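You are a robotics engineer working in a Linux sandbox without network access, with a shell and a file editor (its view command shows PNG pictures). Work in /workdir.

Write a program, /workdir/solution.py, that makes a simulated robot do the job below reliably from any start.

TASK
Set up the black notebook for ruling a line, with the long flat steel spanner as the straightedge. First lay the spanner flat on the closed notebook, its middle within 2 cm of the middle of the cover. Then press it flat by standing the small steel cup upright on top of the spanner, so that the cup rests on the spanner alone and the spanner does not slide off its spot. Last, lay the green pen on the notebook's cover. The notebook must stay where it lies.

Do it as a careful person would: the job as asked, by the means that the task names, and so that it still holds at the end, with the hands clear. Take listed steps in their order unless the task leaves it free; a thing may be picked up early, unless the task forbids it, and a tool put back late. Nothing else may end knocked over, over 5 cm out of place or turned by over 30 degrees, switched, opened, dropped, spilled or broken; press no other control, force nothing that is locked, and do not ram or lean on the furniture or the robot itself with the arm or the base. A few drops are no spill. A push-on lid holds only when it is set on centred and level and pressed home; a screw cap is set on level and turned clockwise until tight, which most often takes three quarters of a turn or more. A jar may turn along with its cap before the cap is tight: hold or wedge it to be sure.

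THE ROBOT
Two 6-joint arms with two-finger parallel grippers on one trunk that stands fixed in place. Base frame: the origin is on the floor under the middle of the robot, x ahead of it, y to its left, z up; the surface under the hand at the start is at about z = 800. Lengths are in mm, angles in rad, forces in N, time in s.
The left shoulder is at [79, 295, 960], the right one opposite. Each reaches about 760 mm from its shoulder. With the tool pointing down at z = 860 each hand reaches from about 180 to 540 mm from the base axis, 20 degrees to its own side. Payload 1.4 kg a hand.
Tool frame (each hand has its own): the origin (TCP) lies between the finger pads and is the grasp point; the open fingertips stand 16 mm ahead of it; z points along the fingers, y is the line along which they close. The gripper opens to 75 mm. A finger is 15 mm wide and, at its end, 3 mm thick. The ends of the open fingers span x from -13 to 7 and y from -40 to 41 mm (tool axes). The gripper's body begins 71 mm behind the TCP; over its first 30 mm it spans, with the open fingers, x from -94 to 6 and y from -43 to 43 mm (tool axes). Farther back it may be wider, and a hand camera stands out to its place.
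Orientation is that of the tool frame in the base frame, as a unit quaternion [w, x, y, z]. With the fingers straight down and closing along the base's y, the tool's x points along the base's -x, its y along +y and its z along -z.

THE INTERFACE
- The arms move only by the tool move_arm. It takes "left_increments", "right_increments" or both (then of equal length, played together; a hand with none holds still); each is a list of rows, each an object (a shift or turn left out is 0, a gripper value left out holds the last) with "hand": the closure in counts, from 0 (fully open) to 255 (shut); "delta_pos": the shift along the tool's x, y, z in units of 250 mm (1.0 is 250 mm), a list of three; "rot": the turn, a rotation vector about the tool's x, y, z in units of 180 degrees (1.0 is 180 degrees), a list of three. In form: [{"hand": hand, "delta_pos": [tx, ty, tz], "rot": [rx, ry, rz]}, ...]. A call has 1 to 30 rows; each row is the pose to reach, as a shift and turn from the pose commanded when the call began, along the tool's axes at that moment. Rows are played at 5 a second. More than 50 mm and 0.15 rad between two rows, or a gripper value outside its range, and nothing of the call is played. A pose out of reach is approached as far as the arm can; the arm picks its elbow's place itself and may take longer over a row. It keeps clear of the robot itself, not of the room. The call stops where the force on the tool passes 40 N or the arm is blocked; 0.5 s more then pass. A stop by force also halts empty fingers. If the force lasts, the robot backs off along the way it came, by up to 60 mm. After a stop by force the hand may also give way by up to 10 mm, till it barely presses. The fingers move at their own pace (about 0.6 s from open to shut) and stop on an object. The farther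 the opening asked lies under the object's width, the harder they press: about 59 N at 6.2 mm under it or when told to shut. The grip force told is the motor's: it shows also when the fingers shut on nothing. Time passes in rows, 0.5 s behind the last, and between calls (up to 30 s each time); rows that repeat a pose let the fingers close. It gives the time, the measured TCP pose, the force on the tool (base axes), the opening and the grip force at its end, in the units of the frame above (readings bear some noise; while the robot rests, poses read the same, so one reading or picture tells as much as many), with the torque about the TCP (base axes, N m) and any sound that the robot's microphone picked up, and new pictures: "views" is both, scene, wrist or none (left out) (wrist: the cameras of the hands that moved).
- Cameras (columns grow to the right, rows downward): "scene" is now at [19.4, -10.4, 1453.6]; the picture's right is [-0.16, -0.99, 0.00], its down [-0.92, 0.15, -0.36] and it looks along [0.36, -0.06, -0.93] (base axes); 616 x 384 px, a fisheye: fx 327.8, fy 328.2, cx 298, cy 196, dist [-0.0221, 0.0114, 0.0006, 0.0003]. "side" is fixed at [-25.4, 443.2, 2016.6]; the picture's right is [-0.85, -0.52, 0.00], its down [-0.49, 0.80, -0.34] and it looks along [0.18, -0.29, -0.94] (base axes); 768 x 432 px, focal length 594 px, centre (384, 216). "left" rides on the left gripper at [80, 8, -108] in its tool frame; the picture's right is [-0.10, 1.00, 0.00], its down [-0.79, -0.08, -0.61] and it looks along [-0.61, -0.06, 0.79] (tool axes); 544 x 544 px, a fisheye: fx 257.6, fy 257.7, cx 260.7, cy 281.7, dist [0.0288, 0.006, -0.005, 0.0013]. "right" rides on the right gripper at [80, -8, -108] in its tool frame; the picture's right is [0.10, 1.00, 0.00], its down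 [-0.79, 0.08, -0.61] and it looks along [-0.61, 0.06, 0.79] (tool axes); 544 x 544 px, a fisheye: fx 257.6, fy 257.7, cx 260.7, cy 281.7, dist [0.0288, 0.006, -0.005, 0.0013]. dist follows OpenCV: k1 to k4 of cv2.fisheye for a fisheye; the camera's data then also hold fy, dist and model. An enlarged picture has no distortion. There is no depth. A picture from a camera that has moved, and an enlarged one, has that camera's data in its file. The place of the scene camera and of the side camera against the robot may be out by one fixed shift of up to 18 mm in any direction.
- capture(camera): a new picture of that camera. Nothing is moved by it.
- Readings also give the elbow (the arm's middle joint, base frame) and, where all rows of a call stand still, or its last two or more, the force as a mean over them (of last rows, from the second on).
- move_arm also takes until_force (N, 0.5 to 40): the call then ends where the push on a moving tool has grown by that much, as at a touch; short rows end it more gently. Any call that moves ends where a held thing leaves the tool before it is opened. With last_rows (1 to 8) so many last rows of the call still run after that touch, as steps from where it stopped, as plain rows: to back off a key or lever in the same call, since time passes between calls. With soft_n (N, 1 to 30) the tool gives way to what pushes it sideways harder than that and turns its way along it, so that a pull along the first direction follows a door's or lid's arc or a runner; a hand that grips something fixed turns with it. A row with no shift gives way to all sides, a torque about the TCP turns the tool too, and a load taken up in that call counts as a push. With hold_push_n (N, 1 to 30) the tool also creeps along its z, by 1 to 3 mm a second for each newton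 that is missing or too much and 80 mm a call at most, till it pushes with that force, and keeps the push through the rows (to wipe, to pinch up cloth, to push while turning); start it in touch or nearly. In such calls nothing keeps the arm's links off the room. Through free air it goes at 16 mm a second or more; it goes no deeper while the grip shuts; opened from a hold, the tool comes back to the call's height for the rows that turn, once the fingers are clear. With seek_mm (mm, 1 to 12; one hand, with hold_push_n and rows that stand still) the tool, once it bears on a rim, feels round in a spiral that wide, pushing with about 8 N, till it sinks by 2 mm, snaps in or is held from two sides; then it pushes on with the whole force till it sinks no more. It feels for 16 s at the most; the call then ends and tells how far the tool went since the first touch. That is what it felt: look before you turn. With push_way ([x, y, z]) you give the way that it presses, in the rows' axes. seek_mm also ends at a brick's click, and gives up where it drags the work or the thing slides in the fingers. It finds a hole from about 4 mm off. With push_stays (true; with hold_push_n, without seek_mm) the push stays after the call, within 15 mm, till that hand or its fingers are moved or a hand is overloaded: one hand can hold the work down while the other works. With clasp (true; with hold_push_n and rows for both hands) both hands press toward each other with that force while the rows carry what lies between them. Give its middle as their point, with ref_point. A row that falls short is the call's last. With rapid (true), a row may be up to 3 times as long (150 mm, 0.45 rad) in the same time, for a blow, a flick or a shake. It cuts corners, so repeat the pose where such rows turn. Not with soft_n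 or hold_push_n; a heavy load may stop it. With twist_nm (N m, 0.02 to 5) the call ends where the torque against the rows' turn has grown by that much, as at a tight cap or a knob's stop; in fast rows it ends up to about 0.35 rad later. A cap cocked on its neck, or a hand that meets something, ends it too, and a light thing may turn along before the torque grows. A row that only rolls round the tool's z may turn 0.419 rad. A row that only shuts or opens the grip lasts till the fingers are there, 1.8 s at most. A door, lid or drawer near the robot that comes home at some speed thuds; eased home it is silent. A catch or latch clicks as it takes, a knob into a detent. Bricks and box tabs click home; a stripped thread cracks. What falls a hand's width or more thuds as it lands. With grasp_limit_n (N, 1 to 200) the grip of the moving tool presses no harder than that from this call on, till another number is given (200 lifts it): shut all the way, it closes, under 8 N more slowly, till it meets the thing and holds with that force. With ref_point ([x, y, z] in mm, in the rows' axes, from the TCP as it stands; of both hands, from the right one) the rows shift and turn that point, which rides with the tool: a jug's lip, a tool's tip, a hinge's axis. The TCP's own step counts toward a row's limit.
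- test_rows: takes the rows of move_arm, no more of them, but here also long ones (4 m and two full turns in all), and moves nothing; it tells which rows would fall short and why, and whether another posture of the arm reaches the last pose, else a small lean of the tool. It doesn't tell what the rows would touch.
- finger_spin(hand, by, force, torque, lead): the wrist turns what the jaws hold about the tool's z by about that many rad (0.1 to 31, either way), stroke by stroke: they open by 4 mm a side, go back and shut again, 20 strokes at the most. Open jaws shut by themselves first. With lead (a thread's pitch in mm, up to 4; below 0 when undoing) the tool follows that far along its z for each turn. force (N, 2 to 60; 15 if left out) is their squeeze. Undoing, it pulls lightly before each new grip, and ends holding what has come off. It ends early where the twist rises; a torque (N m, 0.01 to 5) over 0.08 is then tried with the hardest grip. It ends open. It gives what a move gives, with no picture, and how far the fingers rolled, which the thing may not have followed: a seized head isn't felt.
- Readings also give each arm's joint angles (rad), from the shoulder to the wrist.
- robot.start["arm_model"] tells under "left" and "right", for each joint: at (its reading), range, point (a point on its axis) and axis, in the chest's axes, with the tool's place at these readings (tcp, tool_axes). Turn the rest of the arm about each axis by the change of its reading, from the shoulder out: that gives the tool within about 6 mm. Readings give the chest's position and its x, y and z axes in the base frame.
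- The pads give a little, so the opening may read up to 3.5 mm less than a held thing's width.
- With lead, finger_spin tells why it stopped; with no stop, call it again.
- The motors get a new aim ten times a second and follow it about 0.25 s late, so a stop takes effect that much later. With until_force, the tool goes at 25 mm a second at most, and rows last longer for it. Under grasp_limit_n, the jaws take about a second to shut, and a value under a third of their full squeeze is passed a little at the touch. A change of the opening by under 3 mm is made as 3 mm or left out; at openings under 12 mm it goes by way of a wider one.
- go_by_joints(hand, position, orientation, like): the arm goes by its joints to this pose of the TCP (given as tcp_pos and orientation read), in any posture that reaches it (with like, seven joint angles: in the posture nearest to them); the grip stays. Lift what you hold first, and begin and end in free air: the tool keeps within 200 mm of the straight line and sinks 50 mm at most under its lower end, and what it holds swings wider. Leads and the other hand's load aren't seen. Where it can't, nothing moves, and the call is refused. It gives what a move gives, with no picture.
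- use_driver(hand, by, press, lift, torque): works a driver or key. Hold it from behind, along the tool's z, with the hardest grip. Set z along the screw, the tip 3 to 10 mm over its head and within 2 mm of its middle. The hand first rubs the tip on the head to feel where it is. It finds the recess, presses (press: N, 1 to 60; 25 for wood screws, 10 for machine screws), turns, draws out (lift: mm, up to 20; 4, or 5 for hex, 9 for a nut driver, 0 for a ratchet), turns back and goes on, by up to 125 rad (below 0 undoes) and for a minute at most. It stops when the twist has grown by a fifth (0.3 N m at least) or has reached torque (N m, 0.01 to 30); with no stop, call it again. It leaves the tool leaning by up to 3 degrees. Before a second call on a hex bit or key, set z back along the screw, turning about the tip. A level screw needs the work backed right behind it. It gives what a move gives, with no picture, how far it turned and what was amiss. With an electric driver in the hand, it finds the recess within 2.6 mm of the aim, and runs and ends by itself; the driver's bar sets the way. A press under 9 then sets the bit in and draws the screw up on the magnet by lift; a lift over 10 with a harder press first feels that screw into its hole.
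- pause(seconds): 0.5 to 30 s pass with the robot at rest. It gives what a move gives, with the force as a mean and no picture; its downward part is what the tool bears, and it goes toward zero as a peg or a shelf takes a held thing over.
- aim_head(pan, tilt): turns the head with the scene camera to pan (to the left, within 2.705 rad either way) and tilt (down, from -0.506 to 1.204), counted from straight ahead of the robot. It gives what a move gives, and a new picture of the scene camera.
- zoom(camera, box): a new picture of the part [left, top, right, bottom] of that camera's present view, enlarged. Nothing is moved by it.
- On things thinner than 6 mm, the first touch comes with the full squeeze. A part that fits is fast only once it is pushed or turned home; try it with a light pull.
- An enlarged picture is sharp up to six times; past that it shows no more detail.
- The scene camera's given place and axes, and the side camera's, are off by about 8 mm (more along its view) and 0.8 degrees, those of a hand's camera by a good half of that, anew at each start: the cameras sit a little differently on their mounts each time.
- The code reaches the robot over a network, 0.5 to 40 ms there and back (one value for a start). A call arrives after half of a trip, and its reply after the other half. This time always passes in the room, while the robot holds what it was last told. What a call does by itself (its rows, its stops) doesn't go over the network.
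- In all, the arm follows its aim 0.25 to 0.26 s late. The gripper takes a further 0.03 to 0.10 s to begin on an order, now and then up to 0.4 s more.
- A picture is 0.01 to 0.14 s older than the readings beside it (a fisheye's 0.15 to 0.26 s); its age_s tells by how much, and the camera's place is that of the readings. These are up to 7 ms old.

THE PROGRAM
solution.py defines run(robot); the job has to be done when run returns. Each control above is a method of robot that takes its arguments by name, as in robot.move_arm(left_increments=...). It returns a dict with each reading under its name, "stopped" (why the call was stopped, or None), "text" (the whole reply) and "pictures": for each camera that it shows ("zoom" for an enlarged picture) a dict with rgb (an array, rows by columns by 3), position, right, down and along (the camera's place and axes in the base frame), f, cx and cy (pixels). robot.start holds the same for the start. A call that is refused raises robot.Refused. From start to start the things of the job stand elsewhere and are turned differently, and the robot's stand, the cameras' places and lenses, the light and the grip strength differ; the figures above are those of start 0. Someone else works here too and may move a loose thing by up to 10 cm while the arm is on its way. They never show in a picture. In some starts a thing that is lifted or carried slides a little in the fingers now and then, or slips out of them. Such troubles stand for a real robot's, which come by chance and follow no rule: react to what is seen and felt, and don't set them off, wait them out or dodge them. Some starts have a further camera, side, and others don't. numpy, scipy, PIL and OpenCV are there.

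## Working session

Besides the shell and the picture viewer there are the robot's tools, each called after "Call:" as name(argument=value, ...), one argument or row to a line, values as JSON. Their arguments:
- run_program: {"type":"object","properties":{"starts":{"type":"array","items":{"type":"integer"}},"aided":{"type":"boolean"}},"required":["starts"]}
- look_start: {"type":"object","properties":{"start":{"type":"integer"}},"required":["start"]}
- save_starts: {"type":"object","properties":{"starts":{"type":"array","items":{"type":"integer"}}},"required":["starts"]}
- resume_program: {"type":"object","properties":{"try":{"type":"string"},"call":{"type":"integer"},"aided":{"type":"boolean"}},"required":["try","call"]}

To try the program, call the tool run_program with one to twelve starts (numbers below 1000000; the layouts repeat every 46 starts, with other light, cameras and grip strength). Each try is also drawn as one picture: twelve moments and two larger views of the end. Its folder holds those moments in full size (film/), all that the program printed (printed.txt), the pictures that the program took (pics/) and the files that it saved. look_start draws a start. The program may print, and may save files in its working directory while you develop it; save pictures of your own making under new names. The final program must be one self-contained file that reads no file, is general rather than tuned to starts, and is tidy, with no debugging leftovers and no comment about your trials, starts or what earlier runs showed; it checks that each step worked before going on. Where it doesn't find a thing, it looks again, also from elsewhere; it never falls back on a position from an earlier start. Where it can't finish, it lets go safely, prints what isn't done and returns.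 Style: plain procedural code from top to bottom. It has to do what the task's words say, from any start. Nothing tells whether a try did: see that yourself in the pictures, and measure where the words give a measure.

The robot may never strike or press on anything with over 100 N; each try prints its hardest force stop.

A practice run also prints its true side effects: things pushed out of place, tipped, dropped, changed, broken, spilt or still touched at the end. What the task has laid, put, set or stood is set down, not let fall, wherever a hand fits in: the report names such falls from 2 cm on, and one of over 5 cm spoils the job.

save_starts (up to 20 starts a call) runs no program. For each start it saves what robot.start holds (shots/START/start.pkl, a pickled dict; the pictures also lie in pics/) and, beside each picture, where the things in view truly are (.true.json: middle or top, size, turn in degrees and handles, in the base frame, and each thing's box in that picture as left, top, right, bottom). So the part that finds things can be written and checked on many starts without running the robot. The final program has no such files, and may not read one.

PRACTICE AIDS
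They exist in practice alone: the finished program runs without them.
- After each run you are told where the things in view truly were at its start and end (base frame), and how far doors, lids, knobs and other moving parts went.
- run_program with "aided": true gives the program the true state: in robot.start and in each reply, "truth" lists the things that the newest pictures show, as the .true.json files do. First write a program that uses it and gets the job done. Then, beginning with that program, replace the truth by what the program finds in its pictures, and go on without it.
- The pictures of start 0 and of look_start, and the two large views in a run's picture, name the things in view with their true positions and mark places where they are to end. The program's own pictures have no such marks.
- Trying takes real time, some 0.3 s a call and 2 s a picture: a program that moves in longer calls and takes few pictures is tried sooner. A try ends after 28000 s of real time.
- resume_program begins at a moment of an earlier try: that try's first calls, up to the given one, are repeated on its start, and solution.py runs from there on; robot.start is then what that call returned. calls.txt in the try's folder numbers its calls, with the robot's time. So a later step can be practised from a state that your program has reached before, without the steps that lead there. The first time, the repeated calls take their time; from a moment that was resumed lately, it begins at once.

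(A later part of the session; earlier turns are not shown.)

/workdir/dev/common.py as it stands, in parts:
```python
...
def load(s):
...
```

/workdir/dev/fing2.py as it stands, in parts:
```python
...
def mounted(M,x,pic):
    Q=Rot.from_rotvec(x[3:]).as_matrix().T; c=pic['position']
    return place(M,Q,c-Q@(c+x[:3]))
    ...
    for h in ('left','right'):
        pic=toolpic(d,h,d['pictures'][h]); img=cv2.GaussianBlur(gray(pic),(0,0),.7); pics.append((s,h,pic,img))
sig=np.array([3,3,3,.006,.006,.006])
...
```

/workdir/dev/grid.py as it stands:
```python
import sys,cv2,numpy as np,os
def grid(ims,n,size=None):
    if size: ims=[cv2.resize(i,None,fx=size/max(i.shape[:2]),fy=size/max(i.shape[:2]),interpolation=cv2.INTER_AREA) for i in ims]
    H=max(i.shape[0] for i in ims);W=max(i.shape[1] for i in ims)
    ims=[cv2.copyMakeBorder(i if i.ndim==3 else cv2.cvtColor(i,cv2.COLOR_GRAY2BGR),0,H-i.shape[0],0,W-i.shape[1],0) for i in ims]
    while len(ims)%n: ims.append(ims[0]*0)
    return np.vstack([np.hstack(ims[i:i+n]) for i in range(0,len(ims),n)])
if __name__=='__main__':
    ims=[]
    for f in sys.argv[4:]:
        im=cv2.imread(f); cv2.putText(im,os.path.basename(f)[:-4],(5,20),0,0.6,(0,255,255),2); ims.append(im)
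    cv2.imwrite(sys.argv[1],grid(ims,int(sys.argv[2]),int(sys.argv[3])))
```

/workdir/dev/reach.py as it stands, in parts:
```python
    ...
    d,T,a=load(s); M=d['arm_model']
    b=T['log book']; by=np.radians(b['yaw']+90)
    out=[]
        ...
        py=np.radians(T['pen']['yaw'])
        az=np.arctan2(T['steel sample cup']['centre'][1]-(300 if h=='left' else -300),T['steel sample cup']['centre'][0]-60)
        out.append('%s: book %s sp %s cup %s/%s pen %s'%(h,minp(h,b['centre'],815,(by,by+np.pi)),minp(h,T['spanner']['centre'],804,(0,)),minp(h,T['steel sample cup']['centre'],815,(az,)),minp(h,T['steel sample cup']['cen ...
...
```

View /workdir/dev/g.png

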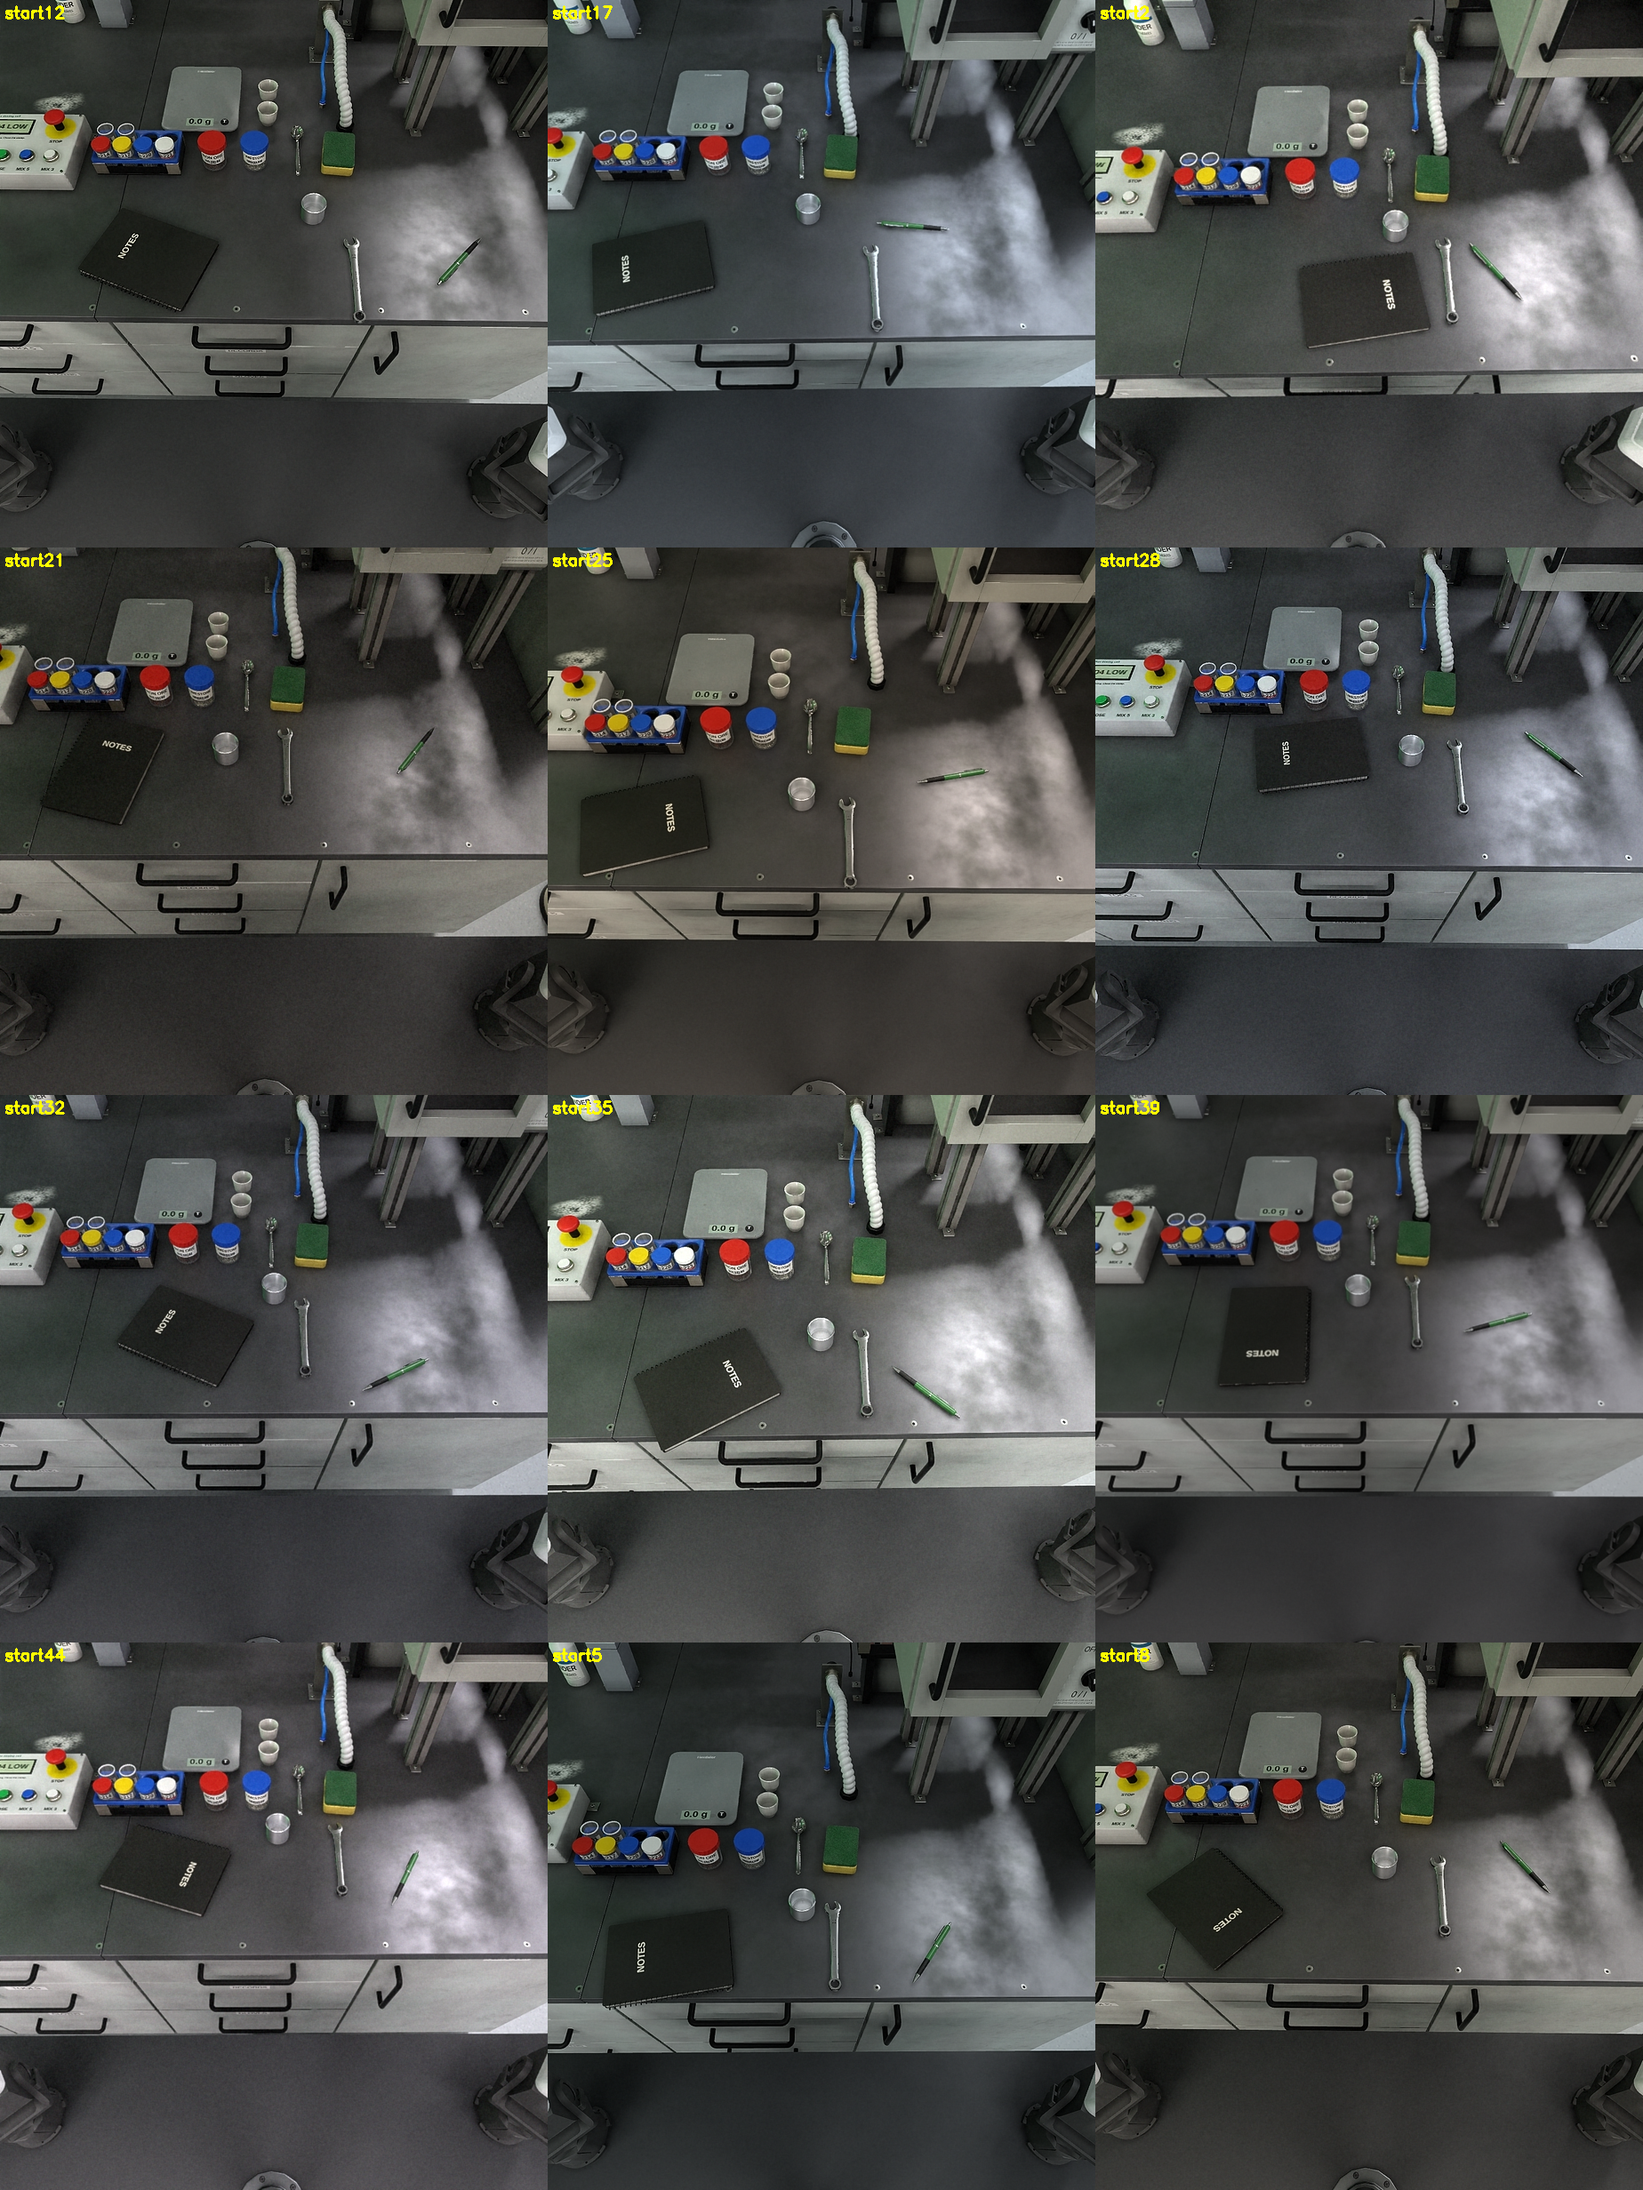

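```bash
mkdir -p /workdir/dev && cd /workdir/dev && cat > p1.py <<'EOF'
"""Lay the spanner on the notebook, stand the cup on the spanner, then lay the pen on the cover.

Things are found by fitting their outlines to the edges in a picture. One Kalman filter holds their
poses together with the errors of the head camera and of the arms' joints, so each look also tells
where a hand truly is. Heights are felt by touch. Poses are 4 x 4 matrices in mm; a small change of
a pose is six numbers, a shift and a turn about the pose's own origin.
"""
import cv2
import numpy as np
from scipy import linalg, ndimage

TABLE = 800.0
HANDS = ("left", "right")
SIDE = {"left": 1, "right": -1}
STEPS = ("spanner", "cup", "pen")
THINGS = ("notebook",) + STEPS

# Heights of a thing's origin over what it lies on and of its top over its origin, and its reach.
REST = {"notebook": 11.0, "spanner": 3.7, "cup": 0.0, "pen": 5.3}
TOP = {"notebook": 2.0, "spanner": 5.5, "cup": 40.0, "pen": 6.0}
RADIUS = {"notebook": 132.0, "spanner": 88.0, "cup": 25.0, "pen": 72.0}
COVER = np.array([74.0, 105.0])
SHANK_TOP = 2.0
CLUTTER_HEIGHT = 70.0

# The grip on each thing: its width, the opening round it, the fingertips' height and the most lean.
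WIDTH = {"spanner": 14.0, "cup": 46.0, "pen": 10.6}
OPENING = {"spanner": 36.0, "cup": 75.0, "pen": 34.0}
RELEASE = {"spanner": 32.0, "cup": 75.0, "pen": 24.0}
TIP_HEIGHT = {"spanner": 0.0, "cup": 17.0, "pen": 0.0}
MOST_LEAN = {"spanner": 0.45, "cup": 0.65, "pen": 0.45}
PINCH = np.array([1.0, 0.0, 14.0])
TIP = np.array([6.5, 0.0, 16.0])

# A finger from its tip back, in tool axes: z, thickness, and x of the edge away from the camera.
FINGER = np.array([[16, 0.85, -8.2], [4, 3.45, -19.4], [-8, 5.25, -27.3], [-20, 9.3, -35.2],
                   [-32, 14.5, -42.8], [-44, 19.45, -52.0], [-60, 26.0, -64.0]])

# The filter's state. An arm has six lasting joint errors and six of play, new at each look.
SLOT = {"head": slice(0, 6), "left": slice(6, 18), "right": slice(18, 30),
        "notebook": slice(30, 36), "spanner": slice(36, 42), "cup": slice(42, 48),
        "pen": slice(48, 54)}
HEAD_ERROR = np.array([11, 11, 13, 0.011, 0.011, 0.011])
JOINT_ERROR = np.radians([1.7] * 6)
JOINT_PLAY = np.radians([0.5, 0.35, 0.35, 0.4, 0.4, 0.4])
JOINTS = [0, 1, 3, 4, 5, 6]

CELL = 2.0
WORK_AREA = (190.0, -500.0, 670.0, 460.0)
COARSE = (12, 9, 6, 4, 3, 2)
FINE = (4, 3, 2, 2)
FOUND = 0.62
SURE = 0.8


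# ---------------------------------------------------------------- geometry

def turn(vector):
    return cv2.Rodrigues(np.array(vector, float))[0]


def turn_vector(matrix):
    return cv2.Rodrigues(np.ascontiguousarray(matrix))[0].ravel()


def frame(place, yaw=0.0, axes=np.eye(3)):
    pose = np.eye(4)
    pose[:3, :3] = turn([0, 0, yaw]) @ axes
    pose[:3, 3] = place
    return pose


def nudge(pose, change):
    return frame(pose[:3, 3] + change[:3], axes=turn(change[3:]) @ pose[:3, :3])


def gap(start, end):
    return np.r_[end[:3, 3] - start[:3, 3], turn_vector(end[:3, :3] @ start[:3, :3].T)]


def raised(pose, height):
    return frame([0, 0, height]) @ pose


def carried(pose, points):
    return points @ pose[:3, :3].T + pose[:3, 3]


def lever(arm):
    """Turns a small change about one point into the same change about a point `arm` from it."""
    matrix = np.eye(6)
    matrix[:3, 3:] = np.cross(np.eye(3), arm).T
    return matrix


def wrap(angle):
    return (angle + np.pi) % (2 * np.pi) - np.pi


def yaw_of(pose):
    return np.arctan2(-pose[0, 1], pose[1, 1])


# ---------------------------------------------------------------- outlines

def trace(corners, spacing, sign=0, layer=0):
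    """Edge samples along a line: place, direction, sign (+1: brighter to the left), picture layer."""
    corners = np.array(corners, float)
    run_up = np.r_[0, np.cumsum(np.linalg.norm(np.diff(corners, axis=0), axis=1))]
    count = max(1, round(run_up[-1] / spacing))
    at = (np.arange(count) + 0.5) * run_up[-1] / count
    piece = np.searchsorted(run_up, at) - 1
    way = (corners[piece + 1] - corners[piece]) / np.diff(run_up)[piece, None]
    return np.c_[corners[piece] + way * (at - run_up[piece])[:, None], way,
                 np.full(count, sign), np.full(count, layer)]


def arc(centre, radius, first=0.0, last=2 * np.pi):
    angle = np.linspace(first, last, 73)
    return np.array(centre) + radius * np.c_[np.cos(angle), np.sin(angle), 0 * angle]


def notebook_outline(eye):
    """The cover with its spiral on the -x side, and the strokes of its white title."""
    corners = np.array([[-79, -105, 0], [74, -105, 0], [74, 105, 0], [-79, 105, 0]], float)
    parts = []
    for side, outward in enumerate([(0, -1), (1, 0), (0, 1), (-1, 0)]):
        ends = corners[[side, (side + 1) % 4]]
        if (eye - ends[0])[:2] @ outward > 0:
            ends = ends - [0, 0, 10]
        parts.append(trace(ends, 14 if side == 3 else 7, -1))
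    for x, sign in [(-25.2, -1), (-14.9, 1), (2.5, -1), (5.4, 1), (9.8, -1)]:
        parts.append(trace([[x, 40.5, 0], [x, 49.5, 0]], 3, sign))
    for left, right, y, sign in [(-1, 9, 52.2, -1), (10, 19, 52.2, -1), (10, 19, 40.3, 1),
                                 (22, 29, 52.3, -1), (22, 29, 40.1, 1)]:
        parts.append(trace([[left, y, 0], [right, y, 0]], 3, sign))
    parts += [trace(arc([-7.5, 46.2, 0], 6.1), 4, 1), trace(arc([-7.5, 46.2, 0], 3.4), 4, -1)]
    return np.vstack(parts)


def spanner_outline(eye):
    """The shank along x, the ring at its -x end and the open head at the other."""
    flank = np.array([[-65, 7.1, 0], [-55, 6.4, 0], [-20, 6.6, 0], [30, 7.2, 0], [47, 8, 0],
                      [60, 9.7, 0]])
    ring, head = [-76.3, 0, 5], [72.7, 1.3, 1.3]
    return np.vstack([trace(flank, 4.5), trace(flank * [1, -1, 1], 4.5),
                      trace(arc(ring, 10.4), 4), trace(arc(ring, 7.2), 4),
                      trace(arc(head, 14.5, 0.87, 2.36), 3), trace(arc(head, 14.5, 3.93, 5.85), 3)])


def cup_outline(eye):
    """The rim, and as much of the wall and foot as shows from the eye."""
    parts = [trace(arc([0, 0, 39], 24), 4, 1)]
    distance, bearing = np.hypot(eye[0], eye[1]), np.arctan2(eye[1], eye[0])
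    if distance > 40:
        half = np.arccos(22.5 / distance)
        foot = arc([0, 0, 0.5], 22.4, bearing - half, bearing + half)
        parts += [trace(foot, 4, 1), trace([foot[0] + [0, 0, 30], foot[0]], 4, 1),
                  trace([foot[-1], foot[-1] + [0, 0, 30]], 4, 1)]
    return np.vstack(parts)


def pen_outline(eye):
    """The green barrel (in the picture's green layer), then the dark grip and the tip toward +x."""
    across = np.array([0, eye[2], -eye[1]]) / np.hypot(eye[1], eye[2])
    along = np.array([1.0, 0, 0])
    parts = [trace([19.5 * along - 4 * across, 19.5 * along + 4 * across], 2, 1, 1),
             trace([-62 * along + 3 * across, -62 * along - 3 * across], 2, 1, 1)]
    for side in (1, -1):
        flank = side * across
        parts += [trace([-58 * along + 5 * flank, 18 * along + 5 * flank], 4, -side, 1),
                  trace([21 * along + 5.3 * flank, 53 * along + 5 * flank, 70 * along + flank], 4)]
    return np.vstack(parts)


def finger_outline(opening):
    parts = []
    for side in (1, -1):
        depth, thickness, far = FINGER[:6].T
        face = side * (opening / 2 + 1.15)
        parts += [trace(np.c_[0 * depth + TIP[0], face + side * thickness, depth], 3),
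                  trace(np.c_[far, 0 * depth + face, depth][:5], 3.5, -side)]
    return np.vstack(parts)


def finger_corners(opening, side):
    depth, thickness, far = FINGER.T
    face, near = 0 * depth + side * (opening / 2 + 1.15), 0 * depth + TIP[0]
    return np.r_[np.c_[near, face, depth], np.c_[near, face + side * thickness, depth],
                 np.c_[far, face, depth]]


OUTLINE = {"notebook": notebook_outline, "spanner": spanner_outline, "cup": cup_outline,
           "pen": pen_outline}


def posed_outline(view, outline, pose):
    edges = outline(pose[:3, :3].T @ (view["pose"][:3, 3] - pose[:3, 3]))
    return np.c_[carried(pose, edges[:, :3]), edges[:, 3:6] @ pose[:3, :3].T, edges[:, 6:]]


# ---------------------------------------------------------------- pictures

def make_view(picture):
    """A picture as two layers, log brightness and greenness, with its grain and its camera."""
    red, green, blue = np.log(cv2.GaussianBlur(picture["rgb"].astype(np.float32), (0, 0), 0.7)
                              + 25).transpose(2, 0, 1)
    layers = np.dstack([(red + green + blue) / 3, 2 * green - red - blue])
    lit = picture["rgb"].max(axis=2)[:, 2:] > 12
    grain = np.maximum(1.5 * np.median(abs(layers[:, 2:] - layers[:, :-2])[lit], axis=0), 0.012)
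    axes = turn(turn_vector(np.c_[picture["right"], picture["down"], picture["along"]]))
    return {"layers": layers, "grain": grain, "pose": frame(picture["position"], axes=axes),
            "focus": np.array([picture["f"], picture.get("fy", picture["f"])]),
            "centre": np.array([picture["cx"], picture["cy"]]),
            "fisheye": picture["dist"] if picture.get("model") == "fisheye" else None}


def project(view, points):
    local = (points - view["pose"][:3, 3]) @ view["pose"][:3, :3]
    if view["fisheye"] is None:
        scale = 1 / np.maximum(local[..., 2], 1.0)
    else:
        off_axis = np.hypot(local[..., 0], local[..., 1]) + 1e-9
        angle = np.arctan2(off_axis, local[..., 2])
        scale = angle * np.polyval(np.r_[view["fisheye"][::-1], 1], angle ** 2) / off_axis
    return view["centre"] + view["focus"] * local[..., :2] * scale[..., None]


def sample(view, pixels):
    return cv2.remap(view["layers"], pixels.astype(np.float32), None, cv2.INTER_LINEAR,
                     borderValue=(np.nan, np.nan))


def blanked(view, bodies, margin=3):
    """The view without the parts that these bodies, each a set of points, cover."""
    covered = np.zeros(view["layers"].shape[:2], np.uint8)
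    for body in bodies:
        hull = cv2.convexHull(np.clip(project(view, body), -3000, 3000).round().astype(np.int32))
        cv2.fillConvexPoly(covered, hull, 1)
        cv2.polylines(covered, [hull], True, 1, 2 * margin)
    return dict(view, layers=np.where(covered[..., None], np.float32(np.nan), view["layers"]))


def nearest_edges(view, edges, reach):
    """For each sample: its normal in the picture, the way to the edge there, and that edge's step."""
    pixels = project(view, edges[:, :3])
    along = project(view, edges[:, :3] + 0.5 * edges[:, 3:6]) - pixels
    along /= np.linalg.norm(along, axis=1, keepdims=True) + 1e-9
    normal = np.c_[along[:, 1], -along[:, 0]]
    ways = np.arange(-reach - 1.5, reach + 1.6, 0.5)
    comb = pixels[:, None] + ways[None, :, None] * normal[:, None]
    rows, layer = np.arange(len(edges)), edges[:, 7].astype(int)
    profile = np.mean([sample(view, comb + k * along[:, None]) for k in range(-2, 3)], axis=0)
    profile = profile[rows, :, layer]
    step, ways = profile[:, 4:] - profile[:, :-4], ways[3:-3]
    seen = np.isfinite(step[:, abs(np.arange(step.shape[1]) - step.shape[1] // 2) < 5]).all(axis=1)
    step = np.nan_to_num(np.where(edges[:, 6:7] == 0, abs(step), step * edges[:, 6:7])).clip(0)
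    peaks = step[:, 1:-1] * (step[:, 1:-1] >= np.maximum(step[:, 2:], step[:, :-2]))
    best = np.argmax(peaks / (peaks + 0.25) * np.exp(-0.5 * (ways / reach) ** 2), axis=1)
    return normal, ways[best], peaks[rows, best] * seen / view["grain"][layer], seen


def polish(view, outline, pose, prior, prior_cov, reaches):
    """Pull an outline onto the picture's edges. Gives its pose, covariance and the share found."""
    prior_weight = np.linalg.inv(prior_cov)
    for reach in reaches:
        edges = posed_outline(view, outline, pose)
        normal, way, strength, _ = nearest_edges(view, edges, reach)
        points = edges[:, None, :3]
        slope = ((project(view, points + np.eye(3)) - project(view, points)) * normal[:, None]).sum(2)
        slope = np.c_[slope, np.cross(edges[:, :3] - pose[:3, 3], slope)]
        trust = np.clip(strength / 4, 0, 1) ** 2 / (2.5 * max(reach / 3, 1)) ** 2
        change = np.zeros(6)
        for width in (2, 1, 1):
            weight = trust / (1 + (3 * (way - slope @ change) / (width * reach)) ** 2)
            certainty = slope.T @ (slope * weight[:, None]) + prior_weight
            change = np.linalg.solve(certainty,
                                     slope.T @ (weight * way) - prior_weight @ gap(prior, pose))
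        pose = nudge(pose, change)
    _, way, strength, seen = nearest_edges(view, posed_outline(view, outline, pose), 2)
    share = ((abs(way) < 1.6) & (strength > 2.5)).sum() / max(seen.sum(), 0.4 * len(seen))
    return pose, np.linalg.inv(certainty), share


def level_grid(area, level):
    x, y = np.mgrid[area[0]:area[2]:CELL, area[1]:area[3]:CELL]
    return np.dstack([x, y, np.full(x.shape, level)])


def likely_places(view, name, level, area, yaws, count):
    """The poses within an area, with the origin at this level, that fit the picture best."""
    edges = OUTLINE[name](np.array([0, 0, 1000.0]))
    pad = int(RADIUS[name] / CELL) + 2
    grid = level_grid(np.array(area) + CELL * pad * np.array([-1, -1, 1, 1]),
                      level + edges[:, 2].mean())
    flat = sample(view, project(view, grid))
    fields = {}
    for layer in np.unique(edges[:, 7]).astype(int):
        by_x, by_y = np.nan_to_num(np.gradient(flat[..., layer] / view["grain"][layer]))
        facing = []
        for angle in np.arange(16) * np.pi / 8:
            cos, sin = np.cos(angle), np.sin(angle)
            step = (by_x * cos + by_y * sin - abs(by_y * cos - by_x * sin)).clip(0) ** 2
            facing.append(cv2.dilate(np.float32(step / (step + 4)), np.ones((2, 2))))
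        facing = np.array([cv2.blur(field, (2, 2), anchor=(0, 0)) for field in facing])
        either = np.maximum(facing, np.roll(facing, 8, axis=0))
        fields[layer, True], fields[layer, False] = facing - facing.mean(0), either - either.mean(0)
    rows, columns = np.array(grid.shape[:2]) - 2 * pad
    best, best_yaw = np.full((rows, columns), -np.inf), np.zeros((rows, columns))
    for yaw in yaws:
        cells = np.rint(edges[:, :3] @ turn([0, 0, yaw]).T / CELL).astype(int) + pad
        normals = np.arctan2(edges[:, 4], edges[:, 3]) + yaw + np.where(edges[:, 6] < 0, -1, 1) * np.pi / 2
        score = np.zeros((rows, columns), np.float32)
        for (i, j, _), normal, edge in zip(cells, np.rint(normals * 8 / np.pi).astype(int), edges):
            score += fields[edge[7], edge[6] != 0][normal % 16, i:i + rows, j:j + columns]
        best_yaw[score > best] = yaw
        best = np.maximum(best, score)
    places = []
    for _ in range(count):
        i, j = np.unravel_index(np.argmax(best), best.shape)
        places.append(frame([*grid[i + pad, j + pad, :2], level], best_yaw[i, j]))
        best[max(i - 6, 0):i + 7, max(j - 6, 0):j + 7] = -np.inf
    return places


def places_anywhere(view, name, level, area, count):
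    """Likely poses turned any way, each also end for end."""
    if name == "cup":
        return likely_places(view, name, level, area, [0.0], 2 * count)
    places = likely_places(view, name, level, area, np.arange(0, 2 * np.pi, 5 / RADIUS[name]), count)
    return [place @ frame([0, 0, 0], flip) for place in places for flip in (0, np.pi)]
EOF
cat > t1.py <<'EOF'
import pickle,glob,time,sys
from p1 import *
from grid import grid
np.set_printoptions(suppress=True,linewidth=200,precision=2)
NM={'notebook':'log book','spanner':'spanner','cup':'steel sample cup','pen':'pen'}
def camcov(view,pose):
    L=lever(pose[:3,3]-view['pose'][:3,3]); return L@np.diag(HEAD_ERROR**2)@L.T
LOOSE=np.diag(np.array([30,30,1,.02,.02,.3])**2)
for f in sorted(glob.glob('../runs/007_*/log.pkl')):
    L=pickle.load(open(f,'rb')); T={t['name']:t for t in L[3]['truth']}
    v=make_view(L[4]['pictures']['zoom']); out=f.split('/')[2][9:]+' %s '%v['grain']; t0=time.time()
    for k,n in enumerate(THINGS):
        c=np.array(T[NM[n]]['centre']); y=np.radians(T[NM[n]]['yaw'])
        seeds=places_anywhere(v,n,TABLE+REST[n],WORK_AREA,4)
        fits=[polish(v,OUTLINE[n],s,s,camcov(v,s)+LOOSE,FINE) for s in seeds]
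        good=[np.linalg.norm(s[:2,3]-c[:2])<30 and (n=='cup' or abs(wrap(yaw_of(s)-y))<.2) for s in seeds]
        z=make_view(L[5+k]['pictures']['zoom'])
        zf=[polish(z,OUTLINE[n],s,s,camcov(z,s)+LOOSE,COARSE)[2] for s in seeds]
        out+='| %s #%d %.2f/%.2f z %.2f/%.2f '%(n[:3],good.index(True) if any(good) else -1,max([a[2] for a,g in zip(fits,good) if g]+[0]),max([a[2] for a,g in zip(fits,good) if not g]+[0]),max([a for a,g in zip(zf,good) if g]+[0]),max([a for a,g in zip(zf,good) if not g]+[0]))
    print(out,round(time.time()-t0,1))
EOF
python t1.py
```

```text
12 [0.02 0.02] | not #0 1.00/0.65 z 0.98/0.64 | spa #0 0.98/0.82 z 0.77/0.55 | cup #0 1.00/0.58 z 0.99/0.36 | pen #0 0.97/0.91 z 0.94/0.87  1.6
17 [0.02 0.01] | not #0 1.00/0.67 z 0.99/0.64 | spa #0 0.99/0.83 z 0.75/0.51 | cup #0 1.00/0.70 z 0.99/0.42 | pen #0 0.86/0.75 z 0.84/0.68  1.6
2 [0.03 0.02] | not #0 0.92/0.64 z 0.79/0.58 | spa #0 0.99/0.79 z 0.75/0.58 | cup #0 1.00/0.69 z 1.00/0.36 | pen #0 0.75/0.71 z 0.71/0.65  1.6
21 [0.03 0.03] | not #-1 0.00/0.73 z 0.00/0.77 | spa #5 0.95/0.93 z 0.78/0.68 | cup #2 0.44/1.00 z 0.18/0.93 | pen #0 1.00/0.96 z 0.96/0.80  1.6
25 [0.02 0.01] | not #0 0.98/0.67 z 0.83/0.67 | spa #0 0.98/0.93 z 0.86/0.63 | cup #0 1.00/0.62 z 0.96/0.42 | pen #0 0.97/0.78 z 0.87/0.71  1.6
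28 [0.03 0.02] | not #0 0.89/0.53 z 0.88/0.47 | spa #0 0.97/0.78 z 0.91/0.65 | cup #0 1.00/0.63 z 0.92/0.44 | pen #0 1.00/0.72 z 0.93/0.72  1.6
32 [0.03 0.02] | not #0 1.00/0.67 z 0.98/0.64 | spa #0 0.97/0.87 z 0.82/0.56 | cup #0 1.00/0.66 z 1.00/0.32 | pen #0 0.99/0.75 z 0.96/0.78  1.7
35 [0.02 0.02] | not #0 0.84/0.63 z 0.70/0.61 | spa #0 0.97/0.90 z 0.88/0.59 | cup #0 1.00/0.75 z 0.94/0.21 | pen #0 0.99/0.74 z 0.99/0.75  1.6
39 [0.01 0.01] | not #0 0.99/0.67 z 0.99/0.64 | spa #0 0.97/0.94 z 0.94/0.66 | cup #0 1.00/0.59 z 0.93/0.40 | pen #0 0.99/0.77 z 0.84/0.78  1.6
44 [0.02 0.02] | not #0 0.95/0.64 z 0.86/0.61 | spa #0 0.97/0.90 z 0.86/0.61 | cup #0 1.00/0.55 z 0.93/0.39 | pen #0 0.97/0.77 z 0.90/0.74  1.8
5 [0.02 0.01] | not #0 0.98/0.64 z 0.96/0.61 | spa #0 0.97/0.95 z 0.84/0.61 | cup #0 1.00/0.63 z 0.93/0.27 | pen #0 0.99/0.86 z 0.90/0.71  1.7
8 [0.02 0.02] | not #0 0.98/0.66 z 0.97/0.64 | spa #0 0.99/0.88 z 0.86/0.68 | cup #0 1.00/0.75 z 0.99/0.44 | pen #0 0.91/0.86 z 0.87/0.75  1.8
```

```bash
cd /workdir/dev && cat > dbg.py <<'EOF'
import numpy as np, cv2
from grid import grid
NM={'notebook':'log book','spanner':'spanner','cup':'steel sample cup','pen':'pen'}
def draw(M,rgb,view,outline,pose,size=400,pad=25):
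    e=M.posed_outline(view,outline,pose); uv=M.project(view,e[:,:3])
    _,way,st,seen=M.nearest_edges(view,e,2); ok=(abs(way)<1.6)&(st>2.5)
    c=(uv.min(0)+uv.max(0))/2; h=(uv.max(0)-uv.min(0)).max()/2+pad; k=size/2/h
    A=np.array([[k,0,size/2-k*c[0]],[0,k,size/2-k*c[1]]])
    im=cv2.warpAffine((255*(rgb[:,:,::-1]/255.)**.75).astype(np.uint8),A,(size,size),flags=cv2.INTER_CUBIC)
    for p,o,s in zip((uv-c)*k+size/2,ok,seen):
        if abs(p).max()<9999: cv2.circle(im,(int(round(p[0])),int(round(p[1]))),1,(255,128,0) if not s else (0,255,255) if o else (0,0,255),-1)
    return im
EOF
cat > t2.py <<'EOF'
import pickle,glob,time,sys
import p1 as M
from p1 import *
from dbg import *
def camcov(view,pose):
    L=lever(pose[:3,3]-view['pose'][:3,3]); return L@np.diag(HEAD_ERROR**2)@L.T
LOOSE=np.diag(np.array([30,30,1,.02,.02,.3])**2)
ims=[]
for s in (12,2,21,35):
    L=pickle.load(open(f'../runs/007_start{s}/log.pkl','rb')); T={t['name']:t for t in L[3]['truth']}
    v=make_view(L[4]['pictures']['zoom'])
    for k,n in enumerate(THINGS):
        seeds=places_anywhere(v,n,TABLE+REST[n],WORK_AREA,2)
        z=make_view(L[5+k]['pictures']['zoom'])
        p=max([polish(z,OUTLINE[n],s,s,camcov(z,s)+LOOSE,COARSE) for s in seeds],key=lambda a:a[2])
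        print(s,n,(p[0][:3,3]-T[NM[n]]['centre']).round(1),round(p[2],2))
        ims.append(draw(M,L[5+k]['pictures']['zoom']['rgb'],z,OUTLINE[n],p[0],450))
cv2.imwrite('g.png',grid(ims,4))
EOF
python t2.py
```

```text
12 notebook [3.1 7.6 2.6] 0.98
12 spanner [-3.1  8.1 -6.6] 0.77
12 cup [ -3.4   7.6 -23.4] 0.99
12 pen [-2.7  7.1 -7.9] 0.94
2 notebook [ 7.3 12.2 -5.9] 0.79
2 spanner [ 8.9 12.7 -6.6] 0.75
2 cup [  7.1  13.7 -25.6] 1.0
2 pen [ 7.3 14.6 -1.5] 0.71
21 notebook [13.7 15.6 24.4] 0.77
21 spanner [26.3 11.2  4.1] 0.68
21 cup [12.3 13.2  2.2] 0.93
21 pen [32.   4.2 -4.4] 0.96
35 notebook [ 2.4 -4.9 12.4] 0.7
35 spanner [ 6.9 -6.7  6.8] 0.88
35 cup [ 4.7 -4.6 -9.2] 0.94
35 pen [10.2 -9.3 -1.9] 0.99
```

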